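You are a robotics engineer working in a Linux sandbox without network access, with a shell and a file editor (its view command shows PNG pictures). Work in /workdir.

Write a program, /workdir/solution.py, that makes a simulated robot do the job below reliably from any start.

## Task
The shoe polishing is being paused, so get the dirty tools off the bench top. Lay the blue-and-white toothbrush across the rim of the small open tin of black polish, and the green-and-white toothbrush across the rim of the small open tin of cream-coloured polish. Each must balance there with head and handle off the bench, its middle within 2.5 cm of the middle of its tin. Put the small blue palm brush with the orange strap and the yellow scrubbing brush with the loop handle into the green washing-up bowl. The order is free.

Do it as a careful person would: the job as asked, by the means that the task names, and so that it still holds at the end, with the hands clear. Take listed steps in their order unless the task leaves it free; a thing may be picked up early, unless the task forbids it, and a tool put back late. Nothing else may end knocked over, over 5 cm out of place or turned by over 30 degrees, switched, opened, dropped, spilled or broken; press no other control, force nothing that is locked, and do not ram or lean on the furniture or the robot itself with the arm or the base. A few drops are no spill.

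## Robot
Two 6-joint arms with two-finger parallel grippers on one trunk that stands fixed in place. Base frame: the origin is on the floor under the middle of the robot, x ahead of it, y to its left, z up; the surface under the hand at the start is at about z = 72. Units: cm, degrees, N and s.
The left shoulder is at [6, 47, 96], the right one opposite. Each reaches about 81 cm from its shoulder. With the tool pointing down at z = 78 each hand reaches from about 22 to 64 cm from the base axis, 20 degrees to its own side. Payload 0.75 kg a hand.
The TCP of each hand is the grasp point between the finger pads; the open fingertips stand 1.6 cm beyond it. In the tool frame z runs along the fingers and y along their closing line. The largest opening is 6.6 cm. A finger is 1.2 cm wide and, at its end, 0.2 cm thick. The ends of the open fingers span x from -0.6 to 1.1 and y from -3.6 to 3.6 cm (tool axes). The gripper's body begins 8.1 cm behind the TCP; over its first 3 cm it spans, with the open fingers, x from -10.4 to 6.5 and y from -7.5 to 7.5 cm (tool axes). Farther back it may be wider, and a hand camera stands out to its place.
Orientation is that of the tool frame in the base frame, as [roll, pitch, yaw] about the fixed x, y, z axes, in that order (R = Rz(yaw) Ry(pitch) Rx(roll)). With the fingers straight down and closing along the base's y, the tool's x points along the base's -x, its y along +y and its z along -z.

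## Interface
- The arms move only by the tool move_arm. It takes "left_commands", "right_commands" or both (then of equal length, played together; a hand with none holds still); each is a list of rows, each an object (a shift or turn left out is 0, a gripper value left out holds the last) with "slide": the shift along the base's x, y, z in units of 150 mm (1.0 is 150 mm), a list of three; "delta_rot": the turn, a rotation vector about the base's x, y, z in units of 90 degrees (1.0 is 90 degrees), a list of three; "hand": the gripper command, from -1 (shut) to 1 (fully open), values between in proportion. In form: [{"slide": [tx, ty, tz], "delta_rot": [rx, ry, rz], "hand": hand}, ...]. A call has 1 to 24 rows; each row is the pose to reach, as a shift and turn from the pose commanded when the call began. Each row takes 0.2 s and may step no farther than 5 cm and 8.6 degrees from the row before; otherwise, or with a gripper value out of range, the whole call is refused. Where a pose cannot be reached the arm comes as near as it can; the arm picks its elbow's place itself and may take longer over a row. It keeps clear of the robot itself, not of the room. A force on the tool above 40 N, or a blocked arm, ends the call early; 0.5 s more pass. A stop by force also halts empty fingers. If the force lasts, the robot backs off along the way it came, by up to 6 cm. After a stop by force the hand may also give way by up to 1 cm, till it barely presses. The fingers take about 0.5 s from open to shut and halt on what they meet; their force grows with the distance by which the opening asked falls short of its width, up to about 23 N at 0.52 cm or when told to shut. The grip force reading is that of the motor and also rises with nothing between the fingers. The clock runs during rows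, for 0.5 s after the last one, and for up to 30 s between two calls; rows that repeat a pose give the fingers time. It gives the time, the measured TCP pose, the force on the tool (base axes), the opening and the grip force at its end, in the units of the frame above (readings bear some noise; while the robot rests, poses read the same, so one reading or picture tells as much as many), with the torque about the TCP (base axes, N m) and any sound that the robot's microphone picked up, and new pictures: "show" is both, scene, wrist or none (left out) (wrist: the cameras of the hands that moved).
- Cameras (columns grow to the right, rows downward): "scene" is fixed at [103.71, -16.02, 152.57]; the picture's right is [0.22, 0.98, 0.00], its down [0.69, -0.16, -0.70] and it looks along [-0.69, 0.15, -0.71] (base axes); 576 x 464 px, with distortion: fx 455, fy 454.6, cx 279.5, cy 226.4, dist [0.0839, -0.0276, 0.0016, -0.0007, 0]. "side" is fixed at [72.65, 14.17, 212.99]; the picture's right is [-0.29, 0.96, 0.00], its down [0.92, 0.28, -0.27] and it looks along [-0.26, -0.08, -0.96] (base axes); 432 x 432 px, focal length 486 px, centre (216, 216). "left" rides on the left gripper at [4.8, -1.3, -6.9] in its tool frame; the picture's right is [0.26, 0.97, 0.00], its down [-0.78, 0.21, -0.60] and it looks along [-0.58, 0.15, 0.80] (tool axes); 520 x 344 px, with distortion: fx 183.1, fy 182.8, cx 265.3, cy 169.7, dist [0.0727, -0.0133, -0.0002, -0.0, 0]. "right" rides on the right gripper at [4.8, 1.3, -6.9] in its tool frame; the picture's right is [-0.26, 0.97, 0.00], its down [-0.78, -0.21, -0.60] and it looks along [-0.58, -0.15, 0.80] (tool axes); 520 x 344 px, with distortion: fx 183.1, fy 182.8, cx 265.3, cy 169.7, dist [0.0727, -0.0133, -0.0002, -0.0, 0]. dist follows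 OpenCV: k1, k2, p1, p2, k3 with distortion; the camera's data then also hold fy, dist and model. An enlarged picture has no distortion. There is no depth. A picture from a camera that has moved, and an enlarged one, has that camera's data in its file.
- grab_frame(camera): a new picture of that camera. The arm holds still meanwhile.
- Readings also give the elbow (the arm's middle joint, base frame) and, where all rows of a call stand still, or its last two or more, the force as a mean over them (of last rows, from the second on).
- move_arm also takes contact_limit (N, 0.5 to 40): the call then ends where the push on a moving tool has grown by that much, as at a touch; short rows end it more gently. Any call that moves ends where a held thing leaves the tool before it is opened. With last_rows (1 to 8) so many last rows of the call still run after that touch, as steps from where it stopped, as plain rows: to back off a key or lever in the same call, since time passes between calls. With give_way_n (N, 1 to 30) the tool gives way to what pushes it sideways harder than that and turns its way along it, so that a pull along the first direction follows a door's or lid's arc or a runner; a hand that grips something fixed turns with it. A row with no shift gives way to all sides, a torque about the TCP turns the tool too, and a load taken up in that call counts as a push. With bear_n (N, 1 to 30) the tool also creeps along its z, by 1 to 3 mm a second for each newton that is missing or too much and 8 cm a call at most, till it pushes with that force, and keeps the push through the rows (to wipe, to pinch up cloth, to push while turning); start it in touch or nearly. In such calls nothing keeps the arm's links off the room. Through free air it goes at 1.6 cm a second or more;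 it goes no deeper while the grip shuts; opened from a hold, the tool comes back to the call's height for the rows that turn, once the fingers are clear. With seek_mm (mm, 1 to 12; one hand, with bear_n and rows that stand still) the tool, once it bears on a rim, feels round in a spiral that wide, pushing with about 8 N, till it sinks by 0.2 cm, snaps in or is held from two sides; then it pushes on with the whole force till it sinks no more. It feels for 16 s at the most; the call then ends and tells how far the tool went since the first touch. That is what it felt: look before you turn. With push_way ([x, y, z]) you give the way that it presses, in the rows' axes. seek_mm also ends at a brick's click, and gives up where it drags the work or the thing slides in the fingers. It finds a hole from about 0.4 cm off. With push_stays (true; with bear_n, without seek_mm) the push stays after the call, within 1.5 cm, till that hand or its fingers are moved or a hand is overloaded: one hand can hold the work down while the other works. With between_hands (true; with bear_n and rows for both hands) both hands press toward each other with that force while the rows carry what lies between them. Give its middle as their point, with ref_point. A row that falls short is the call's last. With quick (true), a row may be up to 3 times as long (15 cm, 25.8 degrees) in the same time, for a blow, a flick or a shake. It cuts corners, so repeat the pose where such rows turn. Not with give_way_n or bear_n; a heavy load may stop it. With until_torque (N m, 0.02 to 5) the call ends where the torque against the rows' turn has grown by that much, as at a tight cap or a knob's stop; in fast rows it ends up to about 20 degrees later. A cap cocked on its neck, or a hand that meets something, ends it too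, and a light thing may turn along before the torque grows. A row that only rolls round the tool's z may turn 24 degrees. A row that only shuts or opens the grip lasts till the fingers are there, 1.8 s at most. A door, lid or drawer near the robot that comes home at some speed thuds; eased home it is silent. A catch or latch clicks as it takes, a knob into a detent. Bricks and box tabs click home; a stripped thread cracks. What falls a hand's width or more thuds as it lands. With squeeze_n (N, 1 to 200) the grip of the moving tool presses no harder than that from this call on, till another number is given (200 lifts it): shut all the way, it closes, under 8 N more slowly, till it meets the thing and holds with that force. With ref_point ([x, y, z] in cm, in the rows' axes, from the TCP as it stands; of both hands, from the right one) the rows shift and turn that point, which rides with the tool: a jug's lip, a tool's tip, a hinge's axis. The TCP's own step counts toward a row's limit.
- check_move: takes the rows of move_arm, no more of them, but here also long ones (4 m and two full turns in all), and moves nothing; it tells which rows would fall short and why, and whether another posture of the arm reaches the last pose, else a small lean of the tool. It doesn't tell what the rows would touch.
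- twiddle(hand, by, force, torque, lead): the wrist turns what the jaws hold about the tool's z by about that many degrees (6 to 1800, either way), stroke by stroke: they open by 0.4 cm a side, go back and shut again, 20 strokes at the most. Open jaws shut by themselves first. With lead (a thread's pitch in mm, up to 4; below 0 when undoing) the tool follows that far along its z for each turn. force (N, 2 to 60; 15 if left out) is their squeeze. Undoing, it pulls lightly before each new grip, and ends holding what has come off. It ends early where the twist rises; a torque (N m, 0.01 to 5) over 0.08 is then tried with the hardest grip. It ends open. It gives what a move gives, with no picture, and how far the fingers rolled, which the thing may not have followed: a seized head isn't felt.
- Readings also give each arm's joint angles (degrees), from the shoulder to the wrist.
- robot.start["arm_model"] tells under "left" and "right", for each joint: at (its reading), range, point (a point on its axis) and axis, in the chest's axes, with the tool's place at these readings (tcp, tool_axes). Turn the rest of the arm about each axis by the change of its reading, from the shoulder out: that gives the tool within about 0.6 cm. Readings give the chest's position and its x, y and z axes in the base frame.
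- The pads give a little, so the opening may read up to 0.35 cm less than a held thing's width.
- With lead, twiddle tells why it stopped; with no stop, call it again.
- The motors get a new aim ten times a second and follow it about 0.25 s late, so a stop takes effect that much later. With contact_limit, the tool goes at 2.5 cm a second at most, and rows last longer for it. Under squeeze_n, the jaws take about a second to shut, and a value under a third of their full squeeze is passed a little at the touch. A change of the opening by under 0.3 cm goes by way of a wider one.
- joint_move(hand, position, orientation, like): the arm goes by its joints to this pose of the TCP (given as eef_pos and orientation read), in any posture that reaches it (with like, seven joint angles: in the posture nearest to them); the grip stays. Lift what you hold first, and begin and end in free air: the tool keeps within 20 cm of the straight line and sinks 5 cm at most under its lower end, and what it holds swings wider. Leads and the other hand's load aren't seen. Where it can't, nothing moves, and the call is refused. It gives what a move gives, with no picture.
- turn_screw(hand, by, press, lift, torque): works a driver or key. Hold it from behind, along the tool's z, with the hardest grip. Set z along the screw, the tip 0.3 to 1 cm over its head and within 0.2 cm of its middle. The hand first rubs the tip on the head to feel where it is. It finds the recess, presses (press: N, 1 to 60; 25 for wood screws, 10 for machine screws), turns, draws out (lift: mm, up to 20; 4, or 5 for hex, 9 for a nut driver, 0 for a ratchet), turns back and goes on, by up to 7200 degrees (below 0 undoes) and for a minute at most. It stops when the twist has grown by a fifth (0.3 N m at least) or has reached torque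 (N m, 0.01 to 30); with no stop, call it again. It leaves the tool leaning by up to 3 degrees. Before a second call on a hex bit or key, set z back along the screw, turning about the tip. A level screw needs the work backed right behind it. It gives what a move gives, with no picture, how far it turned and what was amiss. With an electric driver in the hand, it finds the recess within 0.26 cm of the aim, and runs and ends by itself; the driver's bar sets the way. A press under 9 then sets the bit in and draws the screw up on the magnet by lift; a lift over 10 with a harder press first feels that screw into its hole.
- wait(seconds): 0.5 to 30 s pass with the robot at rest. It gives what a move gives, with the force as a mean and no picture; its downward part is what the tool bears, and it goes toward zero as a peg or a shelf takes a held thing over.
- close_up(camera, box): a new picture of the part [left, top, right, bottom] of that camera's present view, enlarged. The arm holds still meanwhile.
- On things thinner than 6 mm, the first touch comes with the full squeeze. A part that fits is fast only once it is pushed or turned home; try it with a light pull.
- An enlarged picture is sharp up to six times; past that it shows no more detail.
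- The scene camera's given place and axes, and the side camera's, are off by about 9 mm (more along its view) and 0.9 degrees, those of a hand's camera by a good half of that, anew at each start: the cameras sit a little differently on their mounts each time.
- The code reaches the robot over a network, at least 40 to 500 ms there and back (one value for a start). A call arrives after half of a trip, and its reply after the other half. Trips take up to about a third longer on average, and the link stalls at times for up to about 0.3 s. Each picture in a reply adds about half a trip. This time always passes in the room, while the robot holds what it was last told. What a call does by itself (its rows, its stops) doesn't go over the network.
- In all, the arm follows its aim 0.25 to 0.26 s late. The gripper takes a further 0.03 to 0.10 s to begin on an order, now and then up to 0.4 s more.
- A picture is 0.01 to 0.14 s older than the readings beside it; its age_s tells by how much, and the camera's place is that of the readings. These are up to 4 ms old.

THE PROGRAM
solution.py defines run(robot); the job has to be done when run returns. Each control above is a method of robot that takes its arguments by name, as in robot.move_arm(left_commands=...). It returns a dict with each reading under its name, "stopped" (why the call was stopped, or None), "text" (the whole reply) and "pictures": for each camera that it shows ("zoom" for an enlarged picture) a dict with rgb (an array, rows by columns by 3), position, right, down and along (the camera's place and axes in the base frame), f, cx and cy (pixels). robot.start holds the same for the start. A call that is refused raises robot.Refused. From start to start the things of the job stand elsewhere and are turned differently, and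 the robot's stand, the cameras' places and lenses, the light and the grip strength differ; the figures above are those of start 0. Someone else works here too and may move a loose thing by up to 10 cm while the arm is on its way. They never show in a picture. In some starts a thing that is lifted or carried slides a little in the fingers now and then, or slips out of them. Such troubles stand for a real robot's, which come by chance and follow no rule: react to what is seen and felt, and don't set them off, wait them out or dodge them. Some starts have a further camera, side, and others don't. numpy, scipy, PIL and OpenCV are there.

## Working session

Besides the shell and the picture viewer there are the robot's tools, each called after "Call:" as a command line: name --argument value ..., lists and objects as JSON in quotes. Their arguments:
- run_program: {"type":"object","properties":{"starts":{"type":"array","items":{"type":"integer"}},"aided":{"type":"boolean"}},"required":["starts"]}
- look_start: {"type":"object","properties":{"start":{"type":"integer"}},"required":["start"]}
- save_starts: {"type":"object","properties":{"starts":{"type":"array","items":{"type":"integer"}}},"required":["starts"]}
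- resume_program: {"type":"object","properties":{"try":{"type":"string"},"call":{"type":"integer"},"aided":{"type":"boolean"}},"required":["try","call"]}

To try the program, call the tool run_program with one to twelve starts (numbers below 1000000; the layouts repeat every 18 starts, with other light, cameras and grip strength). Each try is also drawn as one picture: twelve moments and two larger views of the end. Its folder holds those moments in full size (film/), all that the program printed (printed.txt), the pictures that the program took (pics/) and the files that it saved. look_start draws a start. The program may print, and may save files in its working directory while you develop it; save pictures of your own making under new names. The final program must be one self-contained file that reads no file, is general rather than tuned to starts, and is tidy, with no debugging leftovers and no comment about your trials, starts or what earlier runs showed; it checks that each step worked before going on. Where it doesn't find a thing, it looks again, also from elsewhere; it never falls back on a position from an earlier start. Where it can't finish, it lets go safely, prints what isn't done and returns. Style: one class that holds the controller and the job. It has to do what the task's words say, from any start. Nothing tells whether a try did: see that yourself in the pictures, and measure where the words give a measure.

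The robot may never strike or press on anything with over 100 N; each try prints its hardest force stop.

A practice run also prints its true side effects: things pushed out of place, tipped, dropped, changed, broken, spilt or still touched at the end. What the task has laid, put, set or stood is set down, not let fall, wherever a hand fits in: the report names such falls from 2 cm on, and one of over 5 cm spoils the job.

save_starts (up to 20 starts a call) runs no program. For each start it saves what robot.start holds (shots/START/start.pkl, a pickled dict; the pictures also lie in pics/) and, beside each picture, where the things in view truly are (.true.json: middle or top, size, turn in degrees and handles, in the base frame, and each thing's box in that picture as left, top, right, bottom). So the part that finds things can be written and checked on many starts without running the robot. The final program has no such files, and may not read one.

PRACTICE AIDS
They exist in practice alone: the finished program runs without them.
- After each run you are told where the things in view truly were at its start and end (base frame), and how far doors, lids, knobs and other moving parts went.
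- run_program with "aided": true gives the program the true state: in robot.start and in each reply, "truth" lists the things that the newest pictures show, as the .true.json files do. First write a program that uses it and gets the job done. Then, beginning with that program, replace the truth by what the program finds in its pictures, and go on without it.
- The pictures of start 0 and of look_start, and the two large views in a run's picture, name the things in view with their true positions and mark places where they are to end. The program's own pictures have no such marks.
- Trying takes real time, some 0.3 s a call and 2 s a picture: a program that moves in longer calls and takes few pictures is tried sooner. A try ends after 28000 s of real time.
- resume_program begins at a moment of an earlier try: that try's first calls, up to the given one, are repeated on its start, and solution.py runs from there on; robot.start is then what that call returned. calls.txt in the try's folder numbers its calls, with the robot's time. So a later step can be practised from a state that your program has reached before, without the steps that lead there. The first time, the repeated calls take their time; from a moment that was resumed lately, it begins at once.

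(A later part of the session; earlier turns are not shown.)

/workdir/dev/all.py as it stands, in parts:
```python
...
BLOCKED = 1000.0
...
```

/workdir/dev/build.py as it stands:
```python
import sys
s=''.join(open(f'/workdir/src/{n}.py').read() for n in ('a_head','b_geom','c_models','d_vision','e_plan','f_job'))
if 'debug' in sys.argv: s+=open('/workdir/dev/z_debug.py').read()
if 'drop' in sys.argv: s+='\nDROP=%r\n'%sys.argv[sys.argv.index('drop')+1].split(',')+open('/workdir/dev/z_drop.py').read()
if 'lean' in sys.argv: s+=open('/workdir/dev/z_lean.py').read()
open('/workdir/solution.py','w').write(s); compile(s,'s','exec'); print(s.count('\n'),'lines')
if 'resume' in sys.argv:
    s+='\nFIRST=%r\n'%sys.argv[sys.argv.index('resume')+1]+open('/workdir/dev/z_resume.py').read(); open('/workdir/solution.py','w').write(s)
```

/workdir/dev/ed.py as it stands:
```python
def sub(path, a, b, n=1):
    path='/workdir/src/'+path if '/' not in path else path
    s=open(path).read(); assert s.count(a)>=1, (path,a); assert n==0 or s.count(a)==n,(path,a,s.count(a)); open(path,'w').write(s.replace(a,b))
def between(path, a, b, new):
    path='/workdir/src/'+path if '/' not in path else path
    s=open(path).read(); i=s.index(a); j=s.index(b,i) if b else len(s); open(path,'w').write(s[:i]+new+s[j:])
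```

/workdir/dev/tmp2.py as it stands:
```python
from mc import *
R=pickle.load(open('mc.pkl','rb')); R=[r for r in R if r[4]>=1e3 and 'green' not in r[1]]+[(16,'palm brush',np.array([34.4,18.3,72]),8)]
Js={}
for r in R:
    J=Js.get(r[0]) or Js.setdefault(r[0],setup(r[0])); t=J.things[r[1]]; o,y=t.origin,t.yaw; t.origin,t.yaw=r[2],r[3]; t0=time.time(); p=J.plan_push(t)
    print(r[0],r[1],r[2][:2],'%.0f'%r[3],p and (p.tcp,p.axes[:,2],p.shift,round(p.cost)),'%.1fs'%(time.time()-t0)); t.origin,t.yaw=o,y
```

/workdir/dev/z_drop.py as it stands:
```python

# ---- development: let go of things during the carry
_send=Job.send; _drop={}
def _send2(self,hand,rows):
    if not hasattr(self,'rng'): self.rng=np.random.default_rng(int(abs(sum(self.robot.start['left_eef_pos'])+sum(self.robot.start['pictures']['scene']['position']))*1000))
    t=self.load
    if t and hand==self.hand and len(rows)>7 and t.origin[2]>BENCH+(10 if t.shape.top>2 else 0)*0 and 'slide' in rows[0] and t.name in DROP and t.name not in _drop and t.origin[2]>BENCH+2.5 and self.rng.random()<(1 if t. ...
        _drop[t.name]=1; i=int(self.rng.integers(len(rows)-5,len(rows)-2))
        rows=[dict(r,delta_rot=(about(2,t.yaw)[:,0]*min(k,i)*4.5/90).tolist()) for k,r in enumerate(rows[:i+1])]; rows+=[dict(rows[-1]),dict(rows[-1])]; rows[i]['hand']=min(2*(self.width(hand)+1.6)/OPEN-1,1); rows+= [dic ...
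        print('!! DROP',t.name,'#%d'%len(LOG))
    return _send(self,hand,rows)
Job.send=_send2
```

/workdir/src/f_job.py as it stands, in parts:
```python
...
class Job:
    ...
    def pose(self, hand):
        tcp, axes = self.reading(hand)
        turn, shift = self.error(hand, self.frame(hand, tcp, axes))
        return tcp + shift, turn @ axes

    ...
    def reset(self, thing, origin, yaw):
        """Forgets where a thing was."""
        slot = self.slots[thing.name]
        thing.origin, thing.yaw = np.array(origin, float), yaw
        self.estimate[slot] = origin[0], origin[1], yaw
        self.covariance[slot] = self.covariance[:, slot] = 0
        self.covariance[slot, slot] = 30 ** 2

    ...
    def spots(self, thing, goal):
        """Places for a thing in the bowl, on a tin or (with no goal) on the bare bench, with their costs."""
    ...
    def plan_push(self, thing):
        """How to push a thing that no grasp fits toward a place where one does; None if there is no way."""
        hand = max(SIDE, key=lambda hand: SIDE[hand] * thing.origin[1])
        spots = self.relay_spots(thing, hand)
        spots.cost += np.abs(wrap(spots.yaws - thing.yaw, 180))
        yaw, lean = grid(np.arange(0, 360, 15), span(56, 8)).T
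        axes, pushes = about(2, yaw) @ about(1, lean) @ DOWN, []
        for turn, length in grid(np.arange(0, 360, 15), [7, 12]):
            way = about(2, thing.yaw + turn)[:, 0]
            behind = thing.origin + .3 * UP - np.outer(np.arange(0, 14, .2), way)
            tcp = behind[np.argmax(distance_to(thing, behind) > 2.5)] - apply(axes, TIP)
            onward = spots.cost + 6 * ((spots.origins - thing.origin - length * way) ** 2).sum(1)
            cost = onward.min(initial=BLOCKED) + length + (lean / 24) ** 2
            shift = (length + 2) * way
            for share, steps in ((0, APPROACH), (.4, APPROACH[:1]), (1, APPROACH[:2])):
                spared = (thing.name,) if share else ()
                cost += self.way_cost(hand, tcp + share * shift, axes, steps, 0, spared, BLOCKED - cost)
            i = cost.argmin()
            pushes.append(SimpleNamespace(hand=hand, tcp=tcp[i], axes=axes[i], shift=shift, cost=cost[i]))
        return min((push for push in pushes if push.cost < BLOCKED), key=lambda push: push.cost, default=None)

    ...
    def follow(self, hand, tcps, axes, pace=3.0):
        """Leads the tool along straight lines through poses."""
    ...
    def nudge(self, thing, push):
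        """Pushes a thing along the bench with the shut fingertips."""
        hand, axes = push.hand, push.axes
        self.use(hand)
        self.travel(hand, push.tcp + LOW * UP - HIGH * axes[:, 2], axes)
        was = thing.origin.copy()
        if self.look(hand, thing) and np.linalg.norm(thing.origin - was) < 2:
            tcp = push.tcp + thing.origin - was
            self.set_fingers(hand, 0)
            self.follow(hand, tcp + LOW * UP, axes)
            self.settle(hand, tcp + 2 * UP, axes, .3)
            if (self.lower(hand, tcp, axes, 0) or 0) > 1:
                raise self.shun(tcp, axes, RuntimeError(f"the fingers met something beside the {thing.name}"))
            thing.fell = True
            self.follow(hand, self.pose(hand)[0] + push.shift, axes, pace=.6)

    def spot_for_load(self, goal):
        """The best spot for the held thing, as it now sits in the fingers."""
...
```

```bash
cd /workdir/dev; export OMP_NUM_THREADS=1; cat > tmp.py <<'E'
from ed import *
sub('f_job.py','[7, 12]','[7, 12, 17]')
sub('f_job.py','''            onward = spots.cost + 6 * ((spots.origins - thing.origin - length * way) ** 2).sum(1)
            cost = onward.min(initial=BLOCKED) + length + (lean / 24) ** 2
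''','''            near = np.linalg.norm(spots.origins - thing.origin - length * way, axis=1) < 2.5
            cost = spots.cost[near].min(initial=BLOCKED) + 2 * length + (lean / 24) ** 2
''')
E
python3 tmp.py; python3 tmp2.py; cd ..; python3 dev/build.py debug resume /workdir/dev/first16.pkl
```

```text
9 scrubbing brush [ 33.4  -13.74] 173 (array([ 23.1 , -15.86,  73.72]), array([-0.32,  0.56, -0.77]), array([18.83,  2.5 ,  0.  ]), 145) 1.6s
16 palm brush [29.42 18.99] 6 (array([23.2 , 20.94, 73.59]), array([-0.37, -0.64, -0.67]), array([18.75, -3.05,  0.  ]), 174) 2.5s
16 palm brush [29.34 19.16] 19 (array([23.19, 19.77, 73.33]), array([-0.32, -0.56, -0.77]), array([13.97,  0.99,  0.  ]), 79) 2.4s
16 palm brush [29.86 18.44] 7 (array([23.62, 20.18, 73.59]), array([-0.37, -0.64, -0.67]), array([18.84, -2.48,  0.  ]), 171) 2.1s
16 palm brush [27.37 18.07] 3 None 2.0s
16 palm brush [29.33 18.04] 2 None 2.1s
16 palm brush [31.59 19.  ] 16 (array([25.12, 20.12, 73.33]), array([-0.17, -0.62, -0.77]), array([14.  ,  0.19,  0.  ]), 74) 2.1s
16 palm brush [29.24 18.58] 23 (array([22.98, 20.23, 73.59]), array([-0.37, -0.64, -0.67]), array([18.87, -2.22,  0.  ]), 155) 2.0s
16 scrubbing brush [ 39.71 -17.58] 196 (array([ 29.6 , -21.58,  73.5 ]), array([-0.14,  0.51, -0.85]), array([18.29,  5.16,  0.  ]), 76) 1.4s
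16 scrubbing brush [ 40.02 -19.43] 191 (array([ 29.62, -22.24,  73.72]), array([-0.17,  0.62, -0.77]), array([8.84, 1.69, 0.  ]), 41) 1.5s
16 scrubbing brush [ 40.58 -18.94] 195 (array([ 30.37, -22.58,  73.72]), array([-0.17,  0.62, -0.77]), array([8.68, 2.39, 0.  ]), 47) 1.4s
16 palm brush [34.4 18.3] 8 (array([28.12, 18.34, 73.59]), array([-0.19, -0.72, -0.67]), array([13.86,  1.95,  0.  ]), 121) 2.1s
1517 lines
```

Call:
resume_program --try "017_start16" --call 17 --aided true

```text
start 16: the program ran to its end; ended at 309 s after 195 calls; force stops 0; side effects: none; picture: runs/019_start16/film.png
truly, at the start (base frame, cm): toothbrush middle [38.2, 37.9, 72.8], turned -90.0 degrees; tin of black polish middle [52.3, 29.6, 73.0], turned 1.0 degrees; toothbrush middle [41.8, -44.4, 72.8], turned -90.0 degrees; tin of clear polish middle [52.8, -29.5, 73.0], turned 128.0 degrees; blue palm brush middle [27.5, 24.6, 73.4], turned 10.0 degrees; washing up bowl middle [35.0, 0.8, 79.5], turned -94.0 degrees; scrubbing brush middle [32.2, -24.0, 76.2], turned -161.0 degrees
truly, at the end (base frame, cm): toothbrush middle [51.6, 28.8, 74.8], turned -100.0 degrees; tin of black polish middle [52.3, 29.6, 73.0], turned 2.0 degrees; toothbrush middle [51.7, -30.0, 74.8], turned -130.0 degrees; tin of clear polish middle [52.8, -29.5, 73.0], turned 129.0 degrees; blue palm brush middle [31.5, 6.3, 73.8], turned -62.0 degrees; washing up bowl middle [35.0, 0.8, 79.5], turned -94.0 degrees; scrubbing brush middle [34.2, -2.5, 76.6], turned -137.0 degrees; shoe cleaner spray trigger middle [55.9, -48.1, 90.0], turned to -0.0 degrees (shut 0.0, open 20.0); shoe cleaner spray middle [57.0, -51.0, 83.2], turned -70.0 degrees; sponge middle [60.0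, -40.0, 73.6]
truly, parts that move: shoe cleaner spray trigger turns from 0 (shut) to 20 (open) degrees: -0 at the start, -0 to -0 on the way, -0 at the end
!! no plan palm brush
!! no plan palm brush
!! PUSH (array([27.83, 20.47, 73.5 ]), array([-0.  , -0.53, -0.85]), array([18.89, -2.08,  0.  ]), 70)
REVIEW []
```

```bash
cd /workdir; grep -v "NOT SEEN" runs/019_start16/dbg.txt | sed -n 14,62p | cut -c1-160
```

```text
!! no plan palm brush
!! PUSH (array([27.83, 20.47, 73.5 ]), array([-0.  , -0.53, -0.85]), array([18.89, -2.08,  0.  ]), 70)
      #18 t60.3 l n17 d[ -5.74 -19.42 -21.26] ->[27.84, 25.54, 86.17] F[3.6, 0.2, 5.6] w6.61 
  #19 seen left palm brush [34.59 18.   72.  ] 8 q0.83 v0.93 c0.97  err [ 0.15 -0.09] 1 tilt 0 z [72.0, 74.9] [ 0.51 -1.73  0.37 -0.    0.09 -0.02]
      #20 t62.0 l n2 d[0 0 0] ->[27.78, 25.5, 86.11] F[2.9, -1.8, 4.7] w0.02 
      #21 t63.8 l n6 d[-0.04 -5.52 -8.59] ->[27.57, 20.22, 77.34] F[-1.8, 4.4, 6.0] w0.02 
      #22 t65.4 l n5 d[ 0.17 -0.23 -2.72] ->[27.57, 20.0, 74.55] F[-6.6, 6.6, 5.7] w0.02 
      #23 t66.5 l n3 d[ 0.17 -0.01 -0.35] ->[27.66, 19.93, 74.1] F[-6.5, 5.5, 7.9] w0.02 
      #24 t67.7 l n3 d[ 0.08  0.06 -0.35] ->[27.77, 19.92, 73.83] F[-9.2, 8.4, 15.7] w0.02 
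      #25 t68.8 l n3 d[-0.    0.    1.22] ->[27.54, 20.07, 74.03] F[4.4, -3.9, -9.7] w0.02 
  #25 touch 0.31055958757417557
      #26 t73.8 l n22 d[13.   -1.44  0.  ] ->[40.57, 18.3, 74.84] F[-13.5, 5.0, 7.7] w0.02 
      #27 t76.8 l n12 d[ 5.91 -0.65  0.  ] ->[46.46, 17.54, 74.66] F[-14.3, 5.6, 6.5] w0.02 
      #28 t79.2 l n2 d[0 0 0] ->[46.45, 17.53, 74.66] F[-2.6, 0.5, 0.8] w2.42 
      #29 t81.0 l n5 d[-0.  0.  4.] ->[46.21, 17.87, 76.98] F[8.8, -4.6, -8.5] w2.42 
      #30 t82.1 l n3 d[ 0.24 -0.34  1.68] ->[46.81, 17.55, 78.79] F[14.2, -5.4, -8.8] w2.42 
      #31 t84.5 l n9 d[-0.  0. 12.] ->[46.87, 17.37, 90.44] F[-0.8, 1.0, -9.0] w2.42 
      #32 t89.5 l n22 d[-13.78   2.21  11.58] ->[33.57, 19.43, 102.84] F[-3.0, 4.6, -8.6] w2.42 
      #33 t90.2 l n1 d[0. 0. 0.] ->[33.58, 19.42, 102.87] F[-3.3, 3.8, -8.9] w2.42 
      #34 t92.0 l n2 d[0 0 0] ->[33.64, 19.4, 102.84] F[1.5, 0.4, -0.9] w6.59 
  #35 seen left palm brush [52.69 16.74 72.  ] 6 q0.88 v0.85 c0.86  err [0.39 1.14] 1 tilt 0 z [72.0, 74.9] [ 0.43 -1.43  0.3  -0.    0.05 -0.01]
PLAN palm brush left bowl cost 9.9 take 8.7 [0.33 0.04 2.37] [-0.14 -0.17 -0.98] [32.17  6.73 72.5 ] 298
      #36 t94.4 l n2 d[0 0 0] ->[33.62, 19.4, 102.85] F[0.6, 0.2, 0.1] w6.59 
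      #37 t97.4 l n12 d[ 20.48  -1.52 -15.68] ->[53.68, 17.91, 87.92] F[-24.6, 13.2, -1.4] w6.59 
  #38 seen left palm brush [52.38 15.81 72.  ] 7 q0.90 v1.00 c0.94  err [0.07 0.22] 1 tilt 0 z [72.0, 74.9] [-0.53 -1.89 -0.36  0.03  0.07 -0.02]
      #39 t99.5 l n6 d[-1.04 -2.12 -9.51] ->[53.03, 16.08, 78.93] F[2.1, -0.6, 4.4] w6.59 
  #40 seen left palm brush [52.36 15.77 72.  ] 3 q0.90 v1.00 c0.95  err [0.06 0.16] -0 tilt 0 z [72.0, 74.9] [-0.64 -1.94 -0.3   0.04  0.02 -0.04]
      #41 t100.9 l n3 d[-0.39 -0.25  0.  ] ->[52.47, 15.96, 78.47] F[-23.5, 14.4, 2.4] w6.59 
      #42 t102.0 l n3 d[ 0.17 -0.13  0.  ] ->[52.6, 15.79, 78.47] F[-0.5, 1.1, 3.6] w6.59 
      #43 t103.6 l n5 d[ 0.04  0.04 -2.96] ->[52.36, 15.91, 75.41] F[-20.8, 13.4, 4.5] w6.59 
      #44 t104.8 l n3 d[ 0.28 -0.08 -0.35] ->[52.68, 15.72, 75.16] F[-20.0, 11.8, 4.7] w6.59 
      #45 t105.9 l n3 d[-0.04  0.11 -0.35] ->[52.69, 15.69, 74.87] F[-20.0, 11.3, 5.4] w6.59 
      #46 t107.1 l n3 d[-0.05  0.14 -0.35] ->[52.57, 15.78, 74.47] F[-23.7, 12.8, 4.1] w6.59 
  #46 touch None
      #47 t108.2 l n2 d[0 0 0] ->[52.58, 15.79, 74.47] F[-16.5, 8.5, 3.5] w4.78 
      #48 t109.8 l n5 d[-0. -0.  4.] ->[51.96, 16.14, 75.94] F[-3.4, 0.6, -7.7] w4.78 
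      #49 t111.0 l n3 d[ 0.62 -0.35  2.53] ->[52.71, 15.82, 78.14] F[-4.1, 0.6, -7.9] w4.78 
  picked, width 4.78
  spot cost 1.3 [32.08  6.7  72.5 ] 298
      #50 t115.1 l n11 d[-0. -0. 16.] ->[53.56, 15.39, 96.69] F[3.5, -1.0, 1.5] w4.78 
      #51 t118.2 l n13 d[-21.4   -8.91  -2.55] ->[32.43, 6.13, 92.91] F[12.6, -15.1, -1.3] w4.78 
      #52 t119.4 l n3 d[-0.26  0.35  1.22] ->[31.97, 6.63, 94.17] F[16.0, -20.6, 1.8] w4.78 
      #53 t120.5 l n3 d[ 0.2  -0.15 -1.21] ->[32.2, 6.43, 93.44] F[13.0, -17.2, 2.1] w4.78 
  #54 load scene at [32.13  6.64 90.98] w 4.78 err [0.33 0.64] 0 tilt 1 z [90.9, 93.9]
  #54 seen scene bowl [34.45  0.66 72.  ] 90 q0.82 v0.88 c1.00  err [-0.25 -0.2 ] 2 tilt 0 z [72.0, 87.0] [-0.65 -0.44  0.57 -0.1  -0.26 -0.18]
  spot cost 1.1 [31.94  6.7  72.5 ] 298
      #55 t124.0 l n5 d[-0.16  0.05 -3.5 ] ->[31.98, 6.73, 90.75] F[6.4, -8.4, 0.5] w4.78 
      #56 t125.6 l n5 d[ 0.06 -0.25 -3.5 ] ->[32.08, 6.47, 87.89] F[-1.1, -0.1, 3.4] w4.78 
      #57 t127.1 l n5 d[-0.04  0.01 -3.5 ] ->[32.0, 6.47, 84.47] F[2.1, -3.4, 5.3] w4.78 
```

```bash
cd /workdir/dev; export OMP_NUM_THREADS=1; cat > tmp.py <<'E'
from ed import *
sub('f_job.py','''            self.follow(hand, self.pose(hand)[0] + push.shift, axes, pace=.6)
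''','''            self.follow(hand, self.pose(hand)[0] + push.shift, axes, pace=.6)
            self.reset(thing, thing.origin + push.shift, thing.yaw)
''')
E
python3 tmp.py; cd ..; python3 dev/build.py debug
```

```text
1518 lines
```

Call:
run_program --starts '[45,46,47,48,49,50,51,52,53,54,55,56]' --aided true

```text
start 45: the program ran to its end; ended at 233 s after 155 calls; force stops 0; side effects: none; picture: runs/020_start45/film.png
truly, at the start (base frame, cm): toothbrush middle [45.1, 39.1, 72.8], turned -90.0 degrees; tin of black polish middle [52.0, 32.4, 73.0], turned 114.0 degrees; toothbrush middle [45.2, -28.7, 72.8], turned -90.0 degrees; tin of clear polish middle [62.4, -22.4, 73.0], turned 163.0 degrees; blue palm brush middle [36.8, 33.3, 73.4], turned 20.0 degrees; washing up bowl middle [38.2, 3.2, 79.5], turned -168.0 degrees; scrubbing brush middle [32.2, -23.1, 76.2], turned 168.0 degrees
truly, at the end (base frame, cm): toothbrush middle [50.9, 31.9, 74.8], turned -99.0 degrees; tin of black polish middle [51.9, 32.4, 73.0], turned 115.0 degrees; toothbrush middle [61.6, -22.8, 74.8], turned -132.0 degrees; tin of clear polish middle [62.0, -22.5, 73.0], turned 165.0 degrees; blue palm brush middle [44.8, 1.6, 73.8], turned -18.0 degrees; washing up bowl middle [38.2, 3.2, 79.5], turned -168.0 degrees; scrubbing brush middle [33.4, 1.8, 76.6], turned -125.0 degrees; shoe cleaner spray trigger middle [56.0, -48.1, 90.0], turned to -0.0 degrees (shut 0.0, open 20.0); shoe cleaner spray middle [57.0, -51.0, 83.2], turned -70.0 degrees; sponge middle [60.0, -40.0, 73.6]
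truly, parts that move: shoe cleaner spray trigger turns from 0 (shut) to 20 (open) degrees: -0 at the start, -0 to -0 on the way, -0 at the end
REVIEW []

start 46: the program ran to its end; ended at 278 s after 163 calls; force stops 0; side effects: none; picture: runs/020_start46/film.png
truly, at the start (base frame, cm): toothbrush middle [38.8, 35.0, 72.8], turned -90.0 degrees; tin of black polish middle [52.1, 21.1, 73.0], turned -49.0 degrees; toothbrush middle [50.7, -40.7, 72.8], turned -90.0 degrees; tin of clear polish middle [61.6, -22.5, 73.0], turned 26.0 degrees; blue palm brush middle [29.0, 31.4, 73.4], turned 171.0 degrees; washing up bowl middle [38.4, -0.1, 79.5], turned 178.0 degrees; scrubbing brush middle [44.0, -34.7, 76.2], turned -98.0 degrees
truly, at the end (base frame, cm): toothbrush middle [51.9, 20.8, 74.8], turned -89.0 degrees; tin of black polish middle [52.1, 21.1, 73.0], turned -49.0 degrees; toothbrush middle [62.7, -22.3, 74.8], turned -9.0 degrees; tin of clear polish middle [61.7, -22.5, 73.0], turned 25.0 degrees; blue palm brush middle [41.9, 2.3, 73.8], turned 116.0 degrees; washing up bowl middle [38.4, -0.1, 79.5], turned 178.0 degrees; scrubbing brush middle [33.9, -0.5, 76.6], turned -61.0 degrees; shoe cleaner spray trigger middle [56.0, -53.1, 90.0], turned to -0.0 degrees (shut 0.0, open 20.0); shoe cleaner spray middle [57.0, -56.0, 83.2], turned -70.0 degrees; sponge middle [60.0, -45.0, 73.6]
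truly, parts that move: shoe cleaner spray trigger turns from 0 (shut) to 20 (open) degrees: -0 at the start, -0 to -0 on the way, -0 at the end
!! #84 pick  the blue toothbrush has moved
REVIEW []

start 47: the program ran to its end; ended at 241 s after 149 calls; force stops 0; side effects: none; picture: runs/020_start47/film.png
truly, at the start (base frame, cm): toothbrush middle [44.3, 29.3, 72.8], turned -90.0 degrees; tin of black polish middle [57.4, 34.7, 73.0], turned -51.0 degrees; toothbrush middle [43.4, -39.3, 72.8], turned -90.0 degrees; tin of clear polish middle [57.4, -35.0, 73.0], turned 178.0 degrees; blue palm brush middle [31.0, 31.7, 73.4], turned -50.0 degrees; washing up bowl middle [45.6, -4.1, 79.5], turned 96.0 degrees; scrubbing brush middle [31.4, -47.7, 76.2], turned -96.0 degrees
truly, at the end (base frame, cm): toothbrush middle [57.3, 34.3, 74.8], turned -80.0 degrees; tin of black polish middle [57.5, 34.7, 73.0], turned -51.0 degrees; toothbrush middle [56.6, -35.6, 74.8], turned -110.0 degrees; tin of clear polish middle [57.4, -35.0, 73.0], turned 178.0 degrees; blue palm brush middle [47.5, -1.3, 73.8], turned 111.0 degrees; washing up bowl middle [45.6, -4.1, 79.5], turned 96.0 degrees; scrubbing brush middle [45.7, -10.1, 76.6], turned -23.0 degrees; shoe cleaner spray trigger middle [61.0, -53.1, 90.0], turned to -0.0 degrees (shut 0.0, open 20.0); shoe cleaner spray middle [62.0, -56.0, 83.2], turned -70.0 degrees
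truly, parts that move: shoe cleaner spray trigger turns from 0 (shut) to 20 (open) degrees: -0 at the start, -0 to -0 on the way, -0 at the end
REVIEW []

start 48: the program ran to its end; ended at 250 s after 146 calls; force stops 0; side effects: none; picture: runs/020_start48/film.png
truly, at the start (base frame, cm): toothbrush middle [40.7, 38.9, 72.8], turned -90.0 degrees; tin of black polish middle [49.0, 31.2, 73.0], turned -99.0 degrees; toothbrush middle [45.2, -25.1, 72.8], turned -90.0 degrees; tin of clear polish middle [58.4, -14.8, 73.0], turned -6.0 degrees; blue palm brush middle [30.3, 36.8, 73.4], turned 59.0 degrees; washing up bowl middle [36.7, 3.9, 79.5], turned 95.0 degrees; scrubbing brush middle [28.8, -38.2, 76.2], turned 179.0 degrees; shoe cleaner spray trigger middle [51.0, -43.1, 90.0], turned to -0.0 degrees (shut 0.0, open 20.0); sponge middle [55.0, -35.0, 73.6]
truly, at the end (base frame, cm): toothbrush middle [47.9, 30.7, 74.8], turned -99.0 degrees; tin of black polish middle [48.7, 31.3, 73.0], turned -98.0 degrees; toothbrush middle [57.7, -15.6, 74.8], turned -110.0 degrees; tin of clear polish middle [58.4, -14.8, 73.0], turned -6.0 degrees; blue palm brush middle [34.7, 8.6, 73.8], turned 36.0 degrees; washing up bowl middle [36.7, 3.9, 79.5], turned 95.0 degrees; scrubbing brush middle [37.3, -1.2, 76.6], turned -129.0 degrees; shoe cleaner spray trigger middle [51.0, -43.1, 90.0], turned to -0.0 degrees (shut 0.0, open 20.0); shoe cleaner spray middle [52.0, -46.0, 83.2], turned -70.0 degrees; sponge middle [55.0, -35.0, 73.6]
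truly, parts that move: shoe cleaner spray trigger turns from 0 (shut) to 20 (open) degrees: -0 at the start, -0 to -0 on the way, -0 at the end
REVIEW []

start 49: the program ran to its end; ended at 266 s after 156 calls; force stops 0; side effects: none; picture: runs/020_start49/film.png
truly, at the start (base frame, cm): toothbrush middle [46.6, 43.5, 72.8], turned -90.0 degrees; tin of black polish middle [56.8, 36.9, 73.0], turned -128.0 degrees; toothbrush middle [45.7, -28.7, 72.8], turned -90.0 degrees; tin of clear polish middle [60.9, -22.1, 73.0], turned 171.0 degrees; blue palm brush middle [31.1, 29.6, 73.4], turned 81.0 degrees; washing up bowl middle [43.1, 3.2, 79.5], turned -15.0 degrees; scrubbing brush middle [33.6, -33.8, 76.2], turned 137.0 degrees; shoe cleaner spray trigger middle [61.0, -43.1, 90.0], turned to -0.0 degrees (shut 0.0, open 20.0)
truly, at the end (base frame, cm): toothbrush middle [57.1, 36.4, 74.8], turned -90.0 degrees; tin of black polish middle [56.8, 36.9, 73.0], turned -127.0 degrees; toothbrush middle [60.5, -22.3, 74.8], turned -129.0 degrees; tin of clear polish middle [61.1, -22.0, 73.0], turned 171.0 degrees; blue palm brush middle [45.8, 0.4, 73.8], turned 105.0 degrees; washing up bowl middle [43.1, 3.2, 79.5], turned -15.0 degrees; scrubbing brush middle [39.0, 3.2, 76.6], turned -106.0 degrees; shoe cleaner spray trigger middle [61.0, -43.1, 90.0], turned to -0.0 degrees (shut 0.0, open 20.0); shoe cleaner spray middle [62.0, -46.0, 83.2], turned -70.0 degrees
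truly, parts that move: shoe cleaner spray trigger turns from 0 (shut) to 20 (open) degrees: -0 at the start, -0 to -0 on the way, -0 at the end
REVIEW []

start 50: the program ran to its end; ended at 284 s after 168 calls; force stops 0; side effects: none; picture: runs/020_start50/film.png
truly, at the start (base frame, cm): toothbrush middle [46.7, 35.2, 72.8], turned -90.0 degrees; tin of black polish middle [54.5, 40.7, 73.0], turned 146.0 degrees; toothbrush middle [51.3, -30.9, 72.8], turned -90.0 degrees; tin of clear polish middle [65.8, -20.4, 73.0], turned -128.0 degrees; blue palm brush middle [34.4, 24.4, 73.4], turned 102.0 degrees; washing up bowl middle [39.7, -1.0, 79.5], turned -178.0 degrees; scrubbing brush middle [38.8, -32.0, 76.2], turned -50.0 degrees
truly, at the end (base frame, cm): toothbrush middle [54.3, 40.1, 74.8], turned -80.0 degrees; tin of black polish middle [54.7, 40.7, 73.0], turned 146.0 degrees; toothbrush middle [66.1, -21.0, 74.8], turned 21.0 degrees; tin of clear polish middle [65.5, -20.5, 73.0], turned -128.0 degrees; blue palm brush middle [43.3, -3.2, 73.8], turned 122.0 degrees; washing up bowl middle [39.5, -1.4, 79.5], turned -178.0 degrees; scrubbing brush middle [35.7, -3.6, 76.6], turned -57.0 degrees; shoe cleaner spray trigger middle [60.9, -48.1, 90.0], turned to -0.0 degrees (shut 0.0, open 20.0); shoe cleaner spray middle [62.0, -51.0, 83.2], turned -70.0 degrees
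truly, parts that move: shoe cleaner spray trigger turns from 0 (shut) to 20 (open) degrees: -0 at the start, -0 to -0 on the way, -0 at the end
!! #50 pick  the scrubbing brush has moved
REVIEW []

start 51: the program ran to its end; ended at 245 s after 155 calls; force stops 0; side effects: none; picture: runs/020_start51/film.png
truly, at the start (base frame, cm): toothbrush middle [46.2, 42.6, 72.8], turned -90.0 degrees; tin of black polish middle [53.9, 34.8, 73.0], turned -11.0 degrees; toothbrush middle [45.4, -43.3, 72.8], turned -90.0 degrees; tin of clear polish middle [57.8, -25.5, 73.0], turned 95.0 degrees; blue palm brush middle [38.1, 37.6, 73.4], turned -153.0 degrees; washing up bowl middle [34.5, 3.2, 79.5], turned 96.0 degrees; scrubbing brush middle [29.9, -32.5, 76.2], turned 129.0 degrees
truly, at the end (base frame, cm): toothbrush middle [53.8, 34.2, 74.8], turned -80.0 degrees; tin of black polish middle [54.4, 34.8, 73.0], turned -11.0 degrees; toothbrush middle [58.3, -25.7, 74.8], turned -2.0 degrees; tin of clear polish middle [57.6, -25.6, 73.0], turned 95.0 degrees; blue palm brush middle [33.0, 7.3, 73.8], turned -142.0 degrees; washing up bowl middle [34.5, 3.2, 79.5], turned 96.0 degrees; scrubbing brush middle [34.0, -1.3, 76.6], turned -129.0 degrees; shoe cleaner spray trigger middle [56.0, -48.1, 90.0], turned to -0.0 degrees (shut 0.0, open 20.0); shoe cleaner spray middle [57.0, -51.0, 83.2], turned -70.0 degrees; sponge middle [60.0, -40.0, 73.6]
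truly, parts that move: shoe cleaner spray trigger turns from 0 (shut) to 20 (open) degrees: -0 at the start, -0 to -0 on the way, -0 at the end
!! #77 pick  the blue toothbrush has moved
REVIEW []

start 52: the program ran to its end; ended at 229 s after 145 calls; force stops 0; side effects: none; picture: runs/020_start52/film.png
truly, at the start (base frame, cm): toothbrush middle [38.2, 37.9, 72.8], turned -90.0 degrees; tin of black polish middle [52.3, 29.6, 73.0], turned 2.0 degrees; toothbrush middle [41.8, -44.4, 72.8], turned -90.0 degrees; tin of clear polish middle [52.8, -29.5, 73.0], turned 129.0 degrees; blue palm brush middle [27.5, 24.6, 73.4], turned 10.0 degrees; washing up bowl middle [35.0, 0.8, 79.5], turned -94.0 degrees; scrubbing brush middle [32.2, -24.0, 76.2], turned -160.0 degrees
truly, at the end (base frame, cm): toothbrush middle [51.6, 29.0, 74.8], turned -99.0 degrees; tin of black polish middle [52.4, 29.6, 73.0], turned 2.0 degrees; toothbrush middle [52.6, -30.1, 74.8], turned -110.0 degrees; tin of clear polish middle [53.1, -29.4, 73.0], turned 129.0 degrees; blue palm brush middle [33.4, 6.4, 73.8], turned -120.0 degrees; washing up bowl middle [35.0, 0.8, 79.5], turned -94.0 degrees; scrubbing brush middle [35.0, -2.7, 76.6], turned -138.0 degrees; shoe cleaner spray trigger middle [56.0, -48.1, 90.0], turned to -0.0 degrees (shut 0.0, open 20.0); shoe cleaner spray middle [57.0, -51.0, 83.2], turned -70.0 degrees; sponge middle [60.0, -40.0, 73.6]
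truly, parts that move: shoe cleaner spray trigger turns from 0 (shut) to 20 (open) degrees: -0 at the start, -0 to -0 on the way, -0 at the end
REVIEW []

start 53: the program ran to its end; ended at 269 s after 153 calls; force stops 0; side effects: none; picture: runs/020_start53/film.png
truly, at the start (base frame, cm): toothbrush middle [36.3, 36.2, 72.8], turned -90.0 degrees; tin of black polish middle [52.7, 44.6, 73.0], turned -166.0 degrees; toothbrush middle [45.5, -35.9, 72.8], turned -90.0 degrees; tin of clear polish middle [60.6, -17.3, 73.0], turned 156.0 degrees; blue palm brush middle [30.4, 27.8, 73.4], turned 103.0 degrees; washing up bowl middle [37.0, 5.8, 79.5], turned 174.0 degrees; scrubbing brush middle [30.7, -32.3, 76.2], turned 46.0 degrees; bamboo lacing stick middle [62.0, 22.5, 72.2], turned 65.0 degrees
truly, at the end (base frame, cm): toothbrush middle [52.9, 44.2, 74.8], turned -71.0 degrees; tin of black polish middle [52.9, 44.5, 73.0], turned -167.0 degrees; toothbrush middle [61.5, -17.2, 74.8], turned 0.0 degrees; tin of clear polish middle [60.5, -17.4, 73.0], turned 156.0 degrees; blue palm brush middle [41.6, 6.2, 73.8], turned -66.0 degrees; washing up bowl middle [37.0, 5.8, 79.5], turned 174.0 degrees; scrubbing brush middle [30.7, 5.9, 76.6], turned 69.0 degrees; shoe cleaner spray trigger middle [55.9, -43.1, 90.0], turned to -0.0 degrees (shut 0.0, open 20.0); shoe cleaner spray middle [57.0, -46.0, 83.2], turned -70.0 degrees; sponge middle [60.0, -35.0, 73.6]
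truly, parts that move: shoe cleaner spray trigger turns from 0 (shut) to 20 (open) degrees: -0 at the start, -0 to -0 on the way, -0 at the end
REVIEW []

start 54: the program ran to its end; ended at 279 s after 147 calls; force stops 0; side effects: none; picture: runs/020_start54/film.png
truly, at the start (base frame, cm): toothbrush middle [41.6, 25.9, 72.8], turned -90.0 degrees; tin of black polish middle [48.0, 38.3, 73.0], turned 102.0 degrees; toothbrush middle [42.9, -40.1, 72.8], turned -90.0 degrees; tin of clear polish middle [54.3, -29.2, 73.0], turned -44.0 degrees; blue palm brush middle [34.0, 40.1, 73.4], turned -28.0 degrees; washing up bowl middle [38.8, -3.0, 79.5], turned 175.0 degrees; scrubbing brush middle [32.7, -33.6, 76.2], turned -47.0 degrees; bamboo lacing stick middle [62.0, 17.5, 72.2], turned 65.0 degrees
truly, at the end (base frame, cm): toothbrush middle [47.8, 38.3, 74.8], turned -70.0 degrees; tin of black polish middle [48.3, 38.3, 73.0], turned 102.0 degrees; toothbrush middle [54.0, -29.6, 74.8], turned -50.0 degrees; tin of clear polish middle [54.4, -29.2, 73.0], turned -44.0 degrees; blue palm brush middle [34.3, -0.7, 73.8], turned -123.0 degrees; washing up bowl middle [38.8, -3.0, 79.5], turned 175.0 degrees; scrubbing brush middle [41.3, -3.5, 76.6], turned 54.0 degrees; shoe cleaner spray trigger middle [56.0, -48.1, 90.0], turned to -0.0 degrees (shut 0.0, open 20.0); shoe cleaner spray middle [57.0, -51.0, 83.2], turned -70.0 degrees; sponge middle [60.1, -40.5, 73.6]
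truly, parts that move: shoe cleaner spray trigger turns from 0 (shut) to 20 (open) degrees: -0 at the start, -0 to -0 on the way, -0 at the end
REVIEW []

start 55: the program ran to its end; ended at 420 s after 280 calls; force stops 0; side effects: none; picture: runs/020_start55/film.png
truly, at the start (base frame, cm): toothbrush middle [42.2, 37.9, 72.8], turned -90.0 degrees; tin of black polish middle [50.3, 39.6, 73.0], turned 113.0 degrees; toothbrush middle [37.5, -31.5, 72.8], turned -90.0 degrees; tin of clear polish middle [50.1, -22.8, 73.0], turned 165.0 degrees; blue palm brush middle [30.2, 32.8, 73.4], turned 24.0 degrees; washing up bowl middle [40.0, 0.0, 79.5], turned -90.0 degrees; scrubbing brush middle [29.0, -38.4, 76.2], turned -72.0 degrees; bamboo lacing stick middle [62.0, 17.5, 72.2], turned 65.0 degrees
truly, at the end (base frame, cm): toothbrush middle [49.4, 38.9, 74.8], turned -80.0 degrees; tin of black polish middle [50.3, 39.5, 73.0], turned 114.0 degrees; toothbrush middle [49.3, -21.8, 74.8], turned 149.0 degrees; tin of clear polish middle [49.9, -22.9, 73.0], turned 164.0 degrees; blue palm brush middle [38.4, 4.1, 73.8], turned 30.0 degrees; washing up bowl middle [40.0, 0.0, 79.5], turned -90.0 degrees; scrubbing brush middle [39.6, -4.5, 76.6], turned 44.0 degrees; shoe cleaner spray trigger middle [55.9, -48.1, 90.0], turned to -0.0 degrees (shut 0.0, open 20.0); shoe cleaner spray middle [57.0, -51.0, 83.2], turned -70.0 degrees; sponge middle [60.0, -40.0, 73.6]
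truly, parts that move: shoe cleaner spray trigger turns from 0 (shut) to 20 (open) degrees: -0 at the start, -0 to -0 on the way, -0 at the end
!! #110 pick  the green toothbrush has moved
!! #128 send slipped green toothbrush
!! #146 pick  the fingers missed the green toothbrush
!! #163 send slipped green toothbrush
!! #181 pick  the fingers missed the green toothbrush
!! #198 pick  the fingers missed the green toothbrush
!! #213 pick  the fingers missed the green toothbrush
!! #229 pick  the fingers missed the green toothbrush
REVIEW ['green toothbrush']
REVIEW []

start 56: the program ran to its end; ended at 269 s after 159 calls; force stops 0; side effects: none; picture: runs/020_start56/film.png
truly, at the start (base frame, cm): toothbrush middle [48.2, 28.6, 72.8], turned -90.0 degrees; tin of black polish middle [58.8, 21.6, 73.0], turned 86.0 degrees; toothbrush middle [51.5, -40.2, 72.8], turned -90.0 degrees; tin of clear polish middle [65.9, -26.3, 73.0], turned 106.0 degrees; blue palm brush middle [31.4, 27.0, 73.4], turned -176.0 degrees; washing up bowl middle [37.5, -6.1, 79.5], turned -92.0 degrees; scrubbing brush middle [34.7, -47.8, 76.2], turned -91.0 degrees; shoe cleaner spray trigger middle [60.9, -53.1, 90.0], turned to -0.0 degrees (shut 0.0, open 20.0)
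truly, at the end (base frame, cm): toothbrush middle [58.3, 21.0, 74.8], turned -70.0 degrees; tin of black polish middle [58.5, 21.8, 73.0], turned 85.0 degrees; toothbrush middle [66.1, -26.2, 74.8], turned 0.0 degrees; tin of clear polish middle [65.6, -26.4, 73.0], turned 106.0 degrees; blue palm brush middle [37.1, -1.5, 73.8], turned 135.0 degrees; washing up bowl middle [37.5, -6.1, 79.5], turned -92.0 degrees; scrubbing brush middle [37.3, -11.3, 76.6], turned -30.0 degrees; shoe cleaner spray trigger middle [60.9, -53.1, 90.0], turned to -0.0 degrees (shut 0.0, open 20.0); shoe cleaner spray middle [62.0, -56.0, 83.2], turned -70.0 degrees
truly, parts that move: shoe cleaner spray trigger turns from 0 (shut) to 20 (open) degrees: -0 at the start, -0 to -0 on the way, -0 at the end
REVIEW []
```

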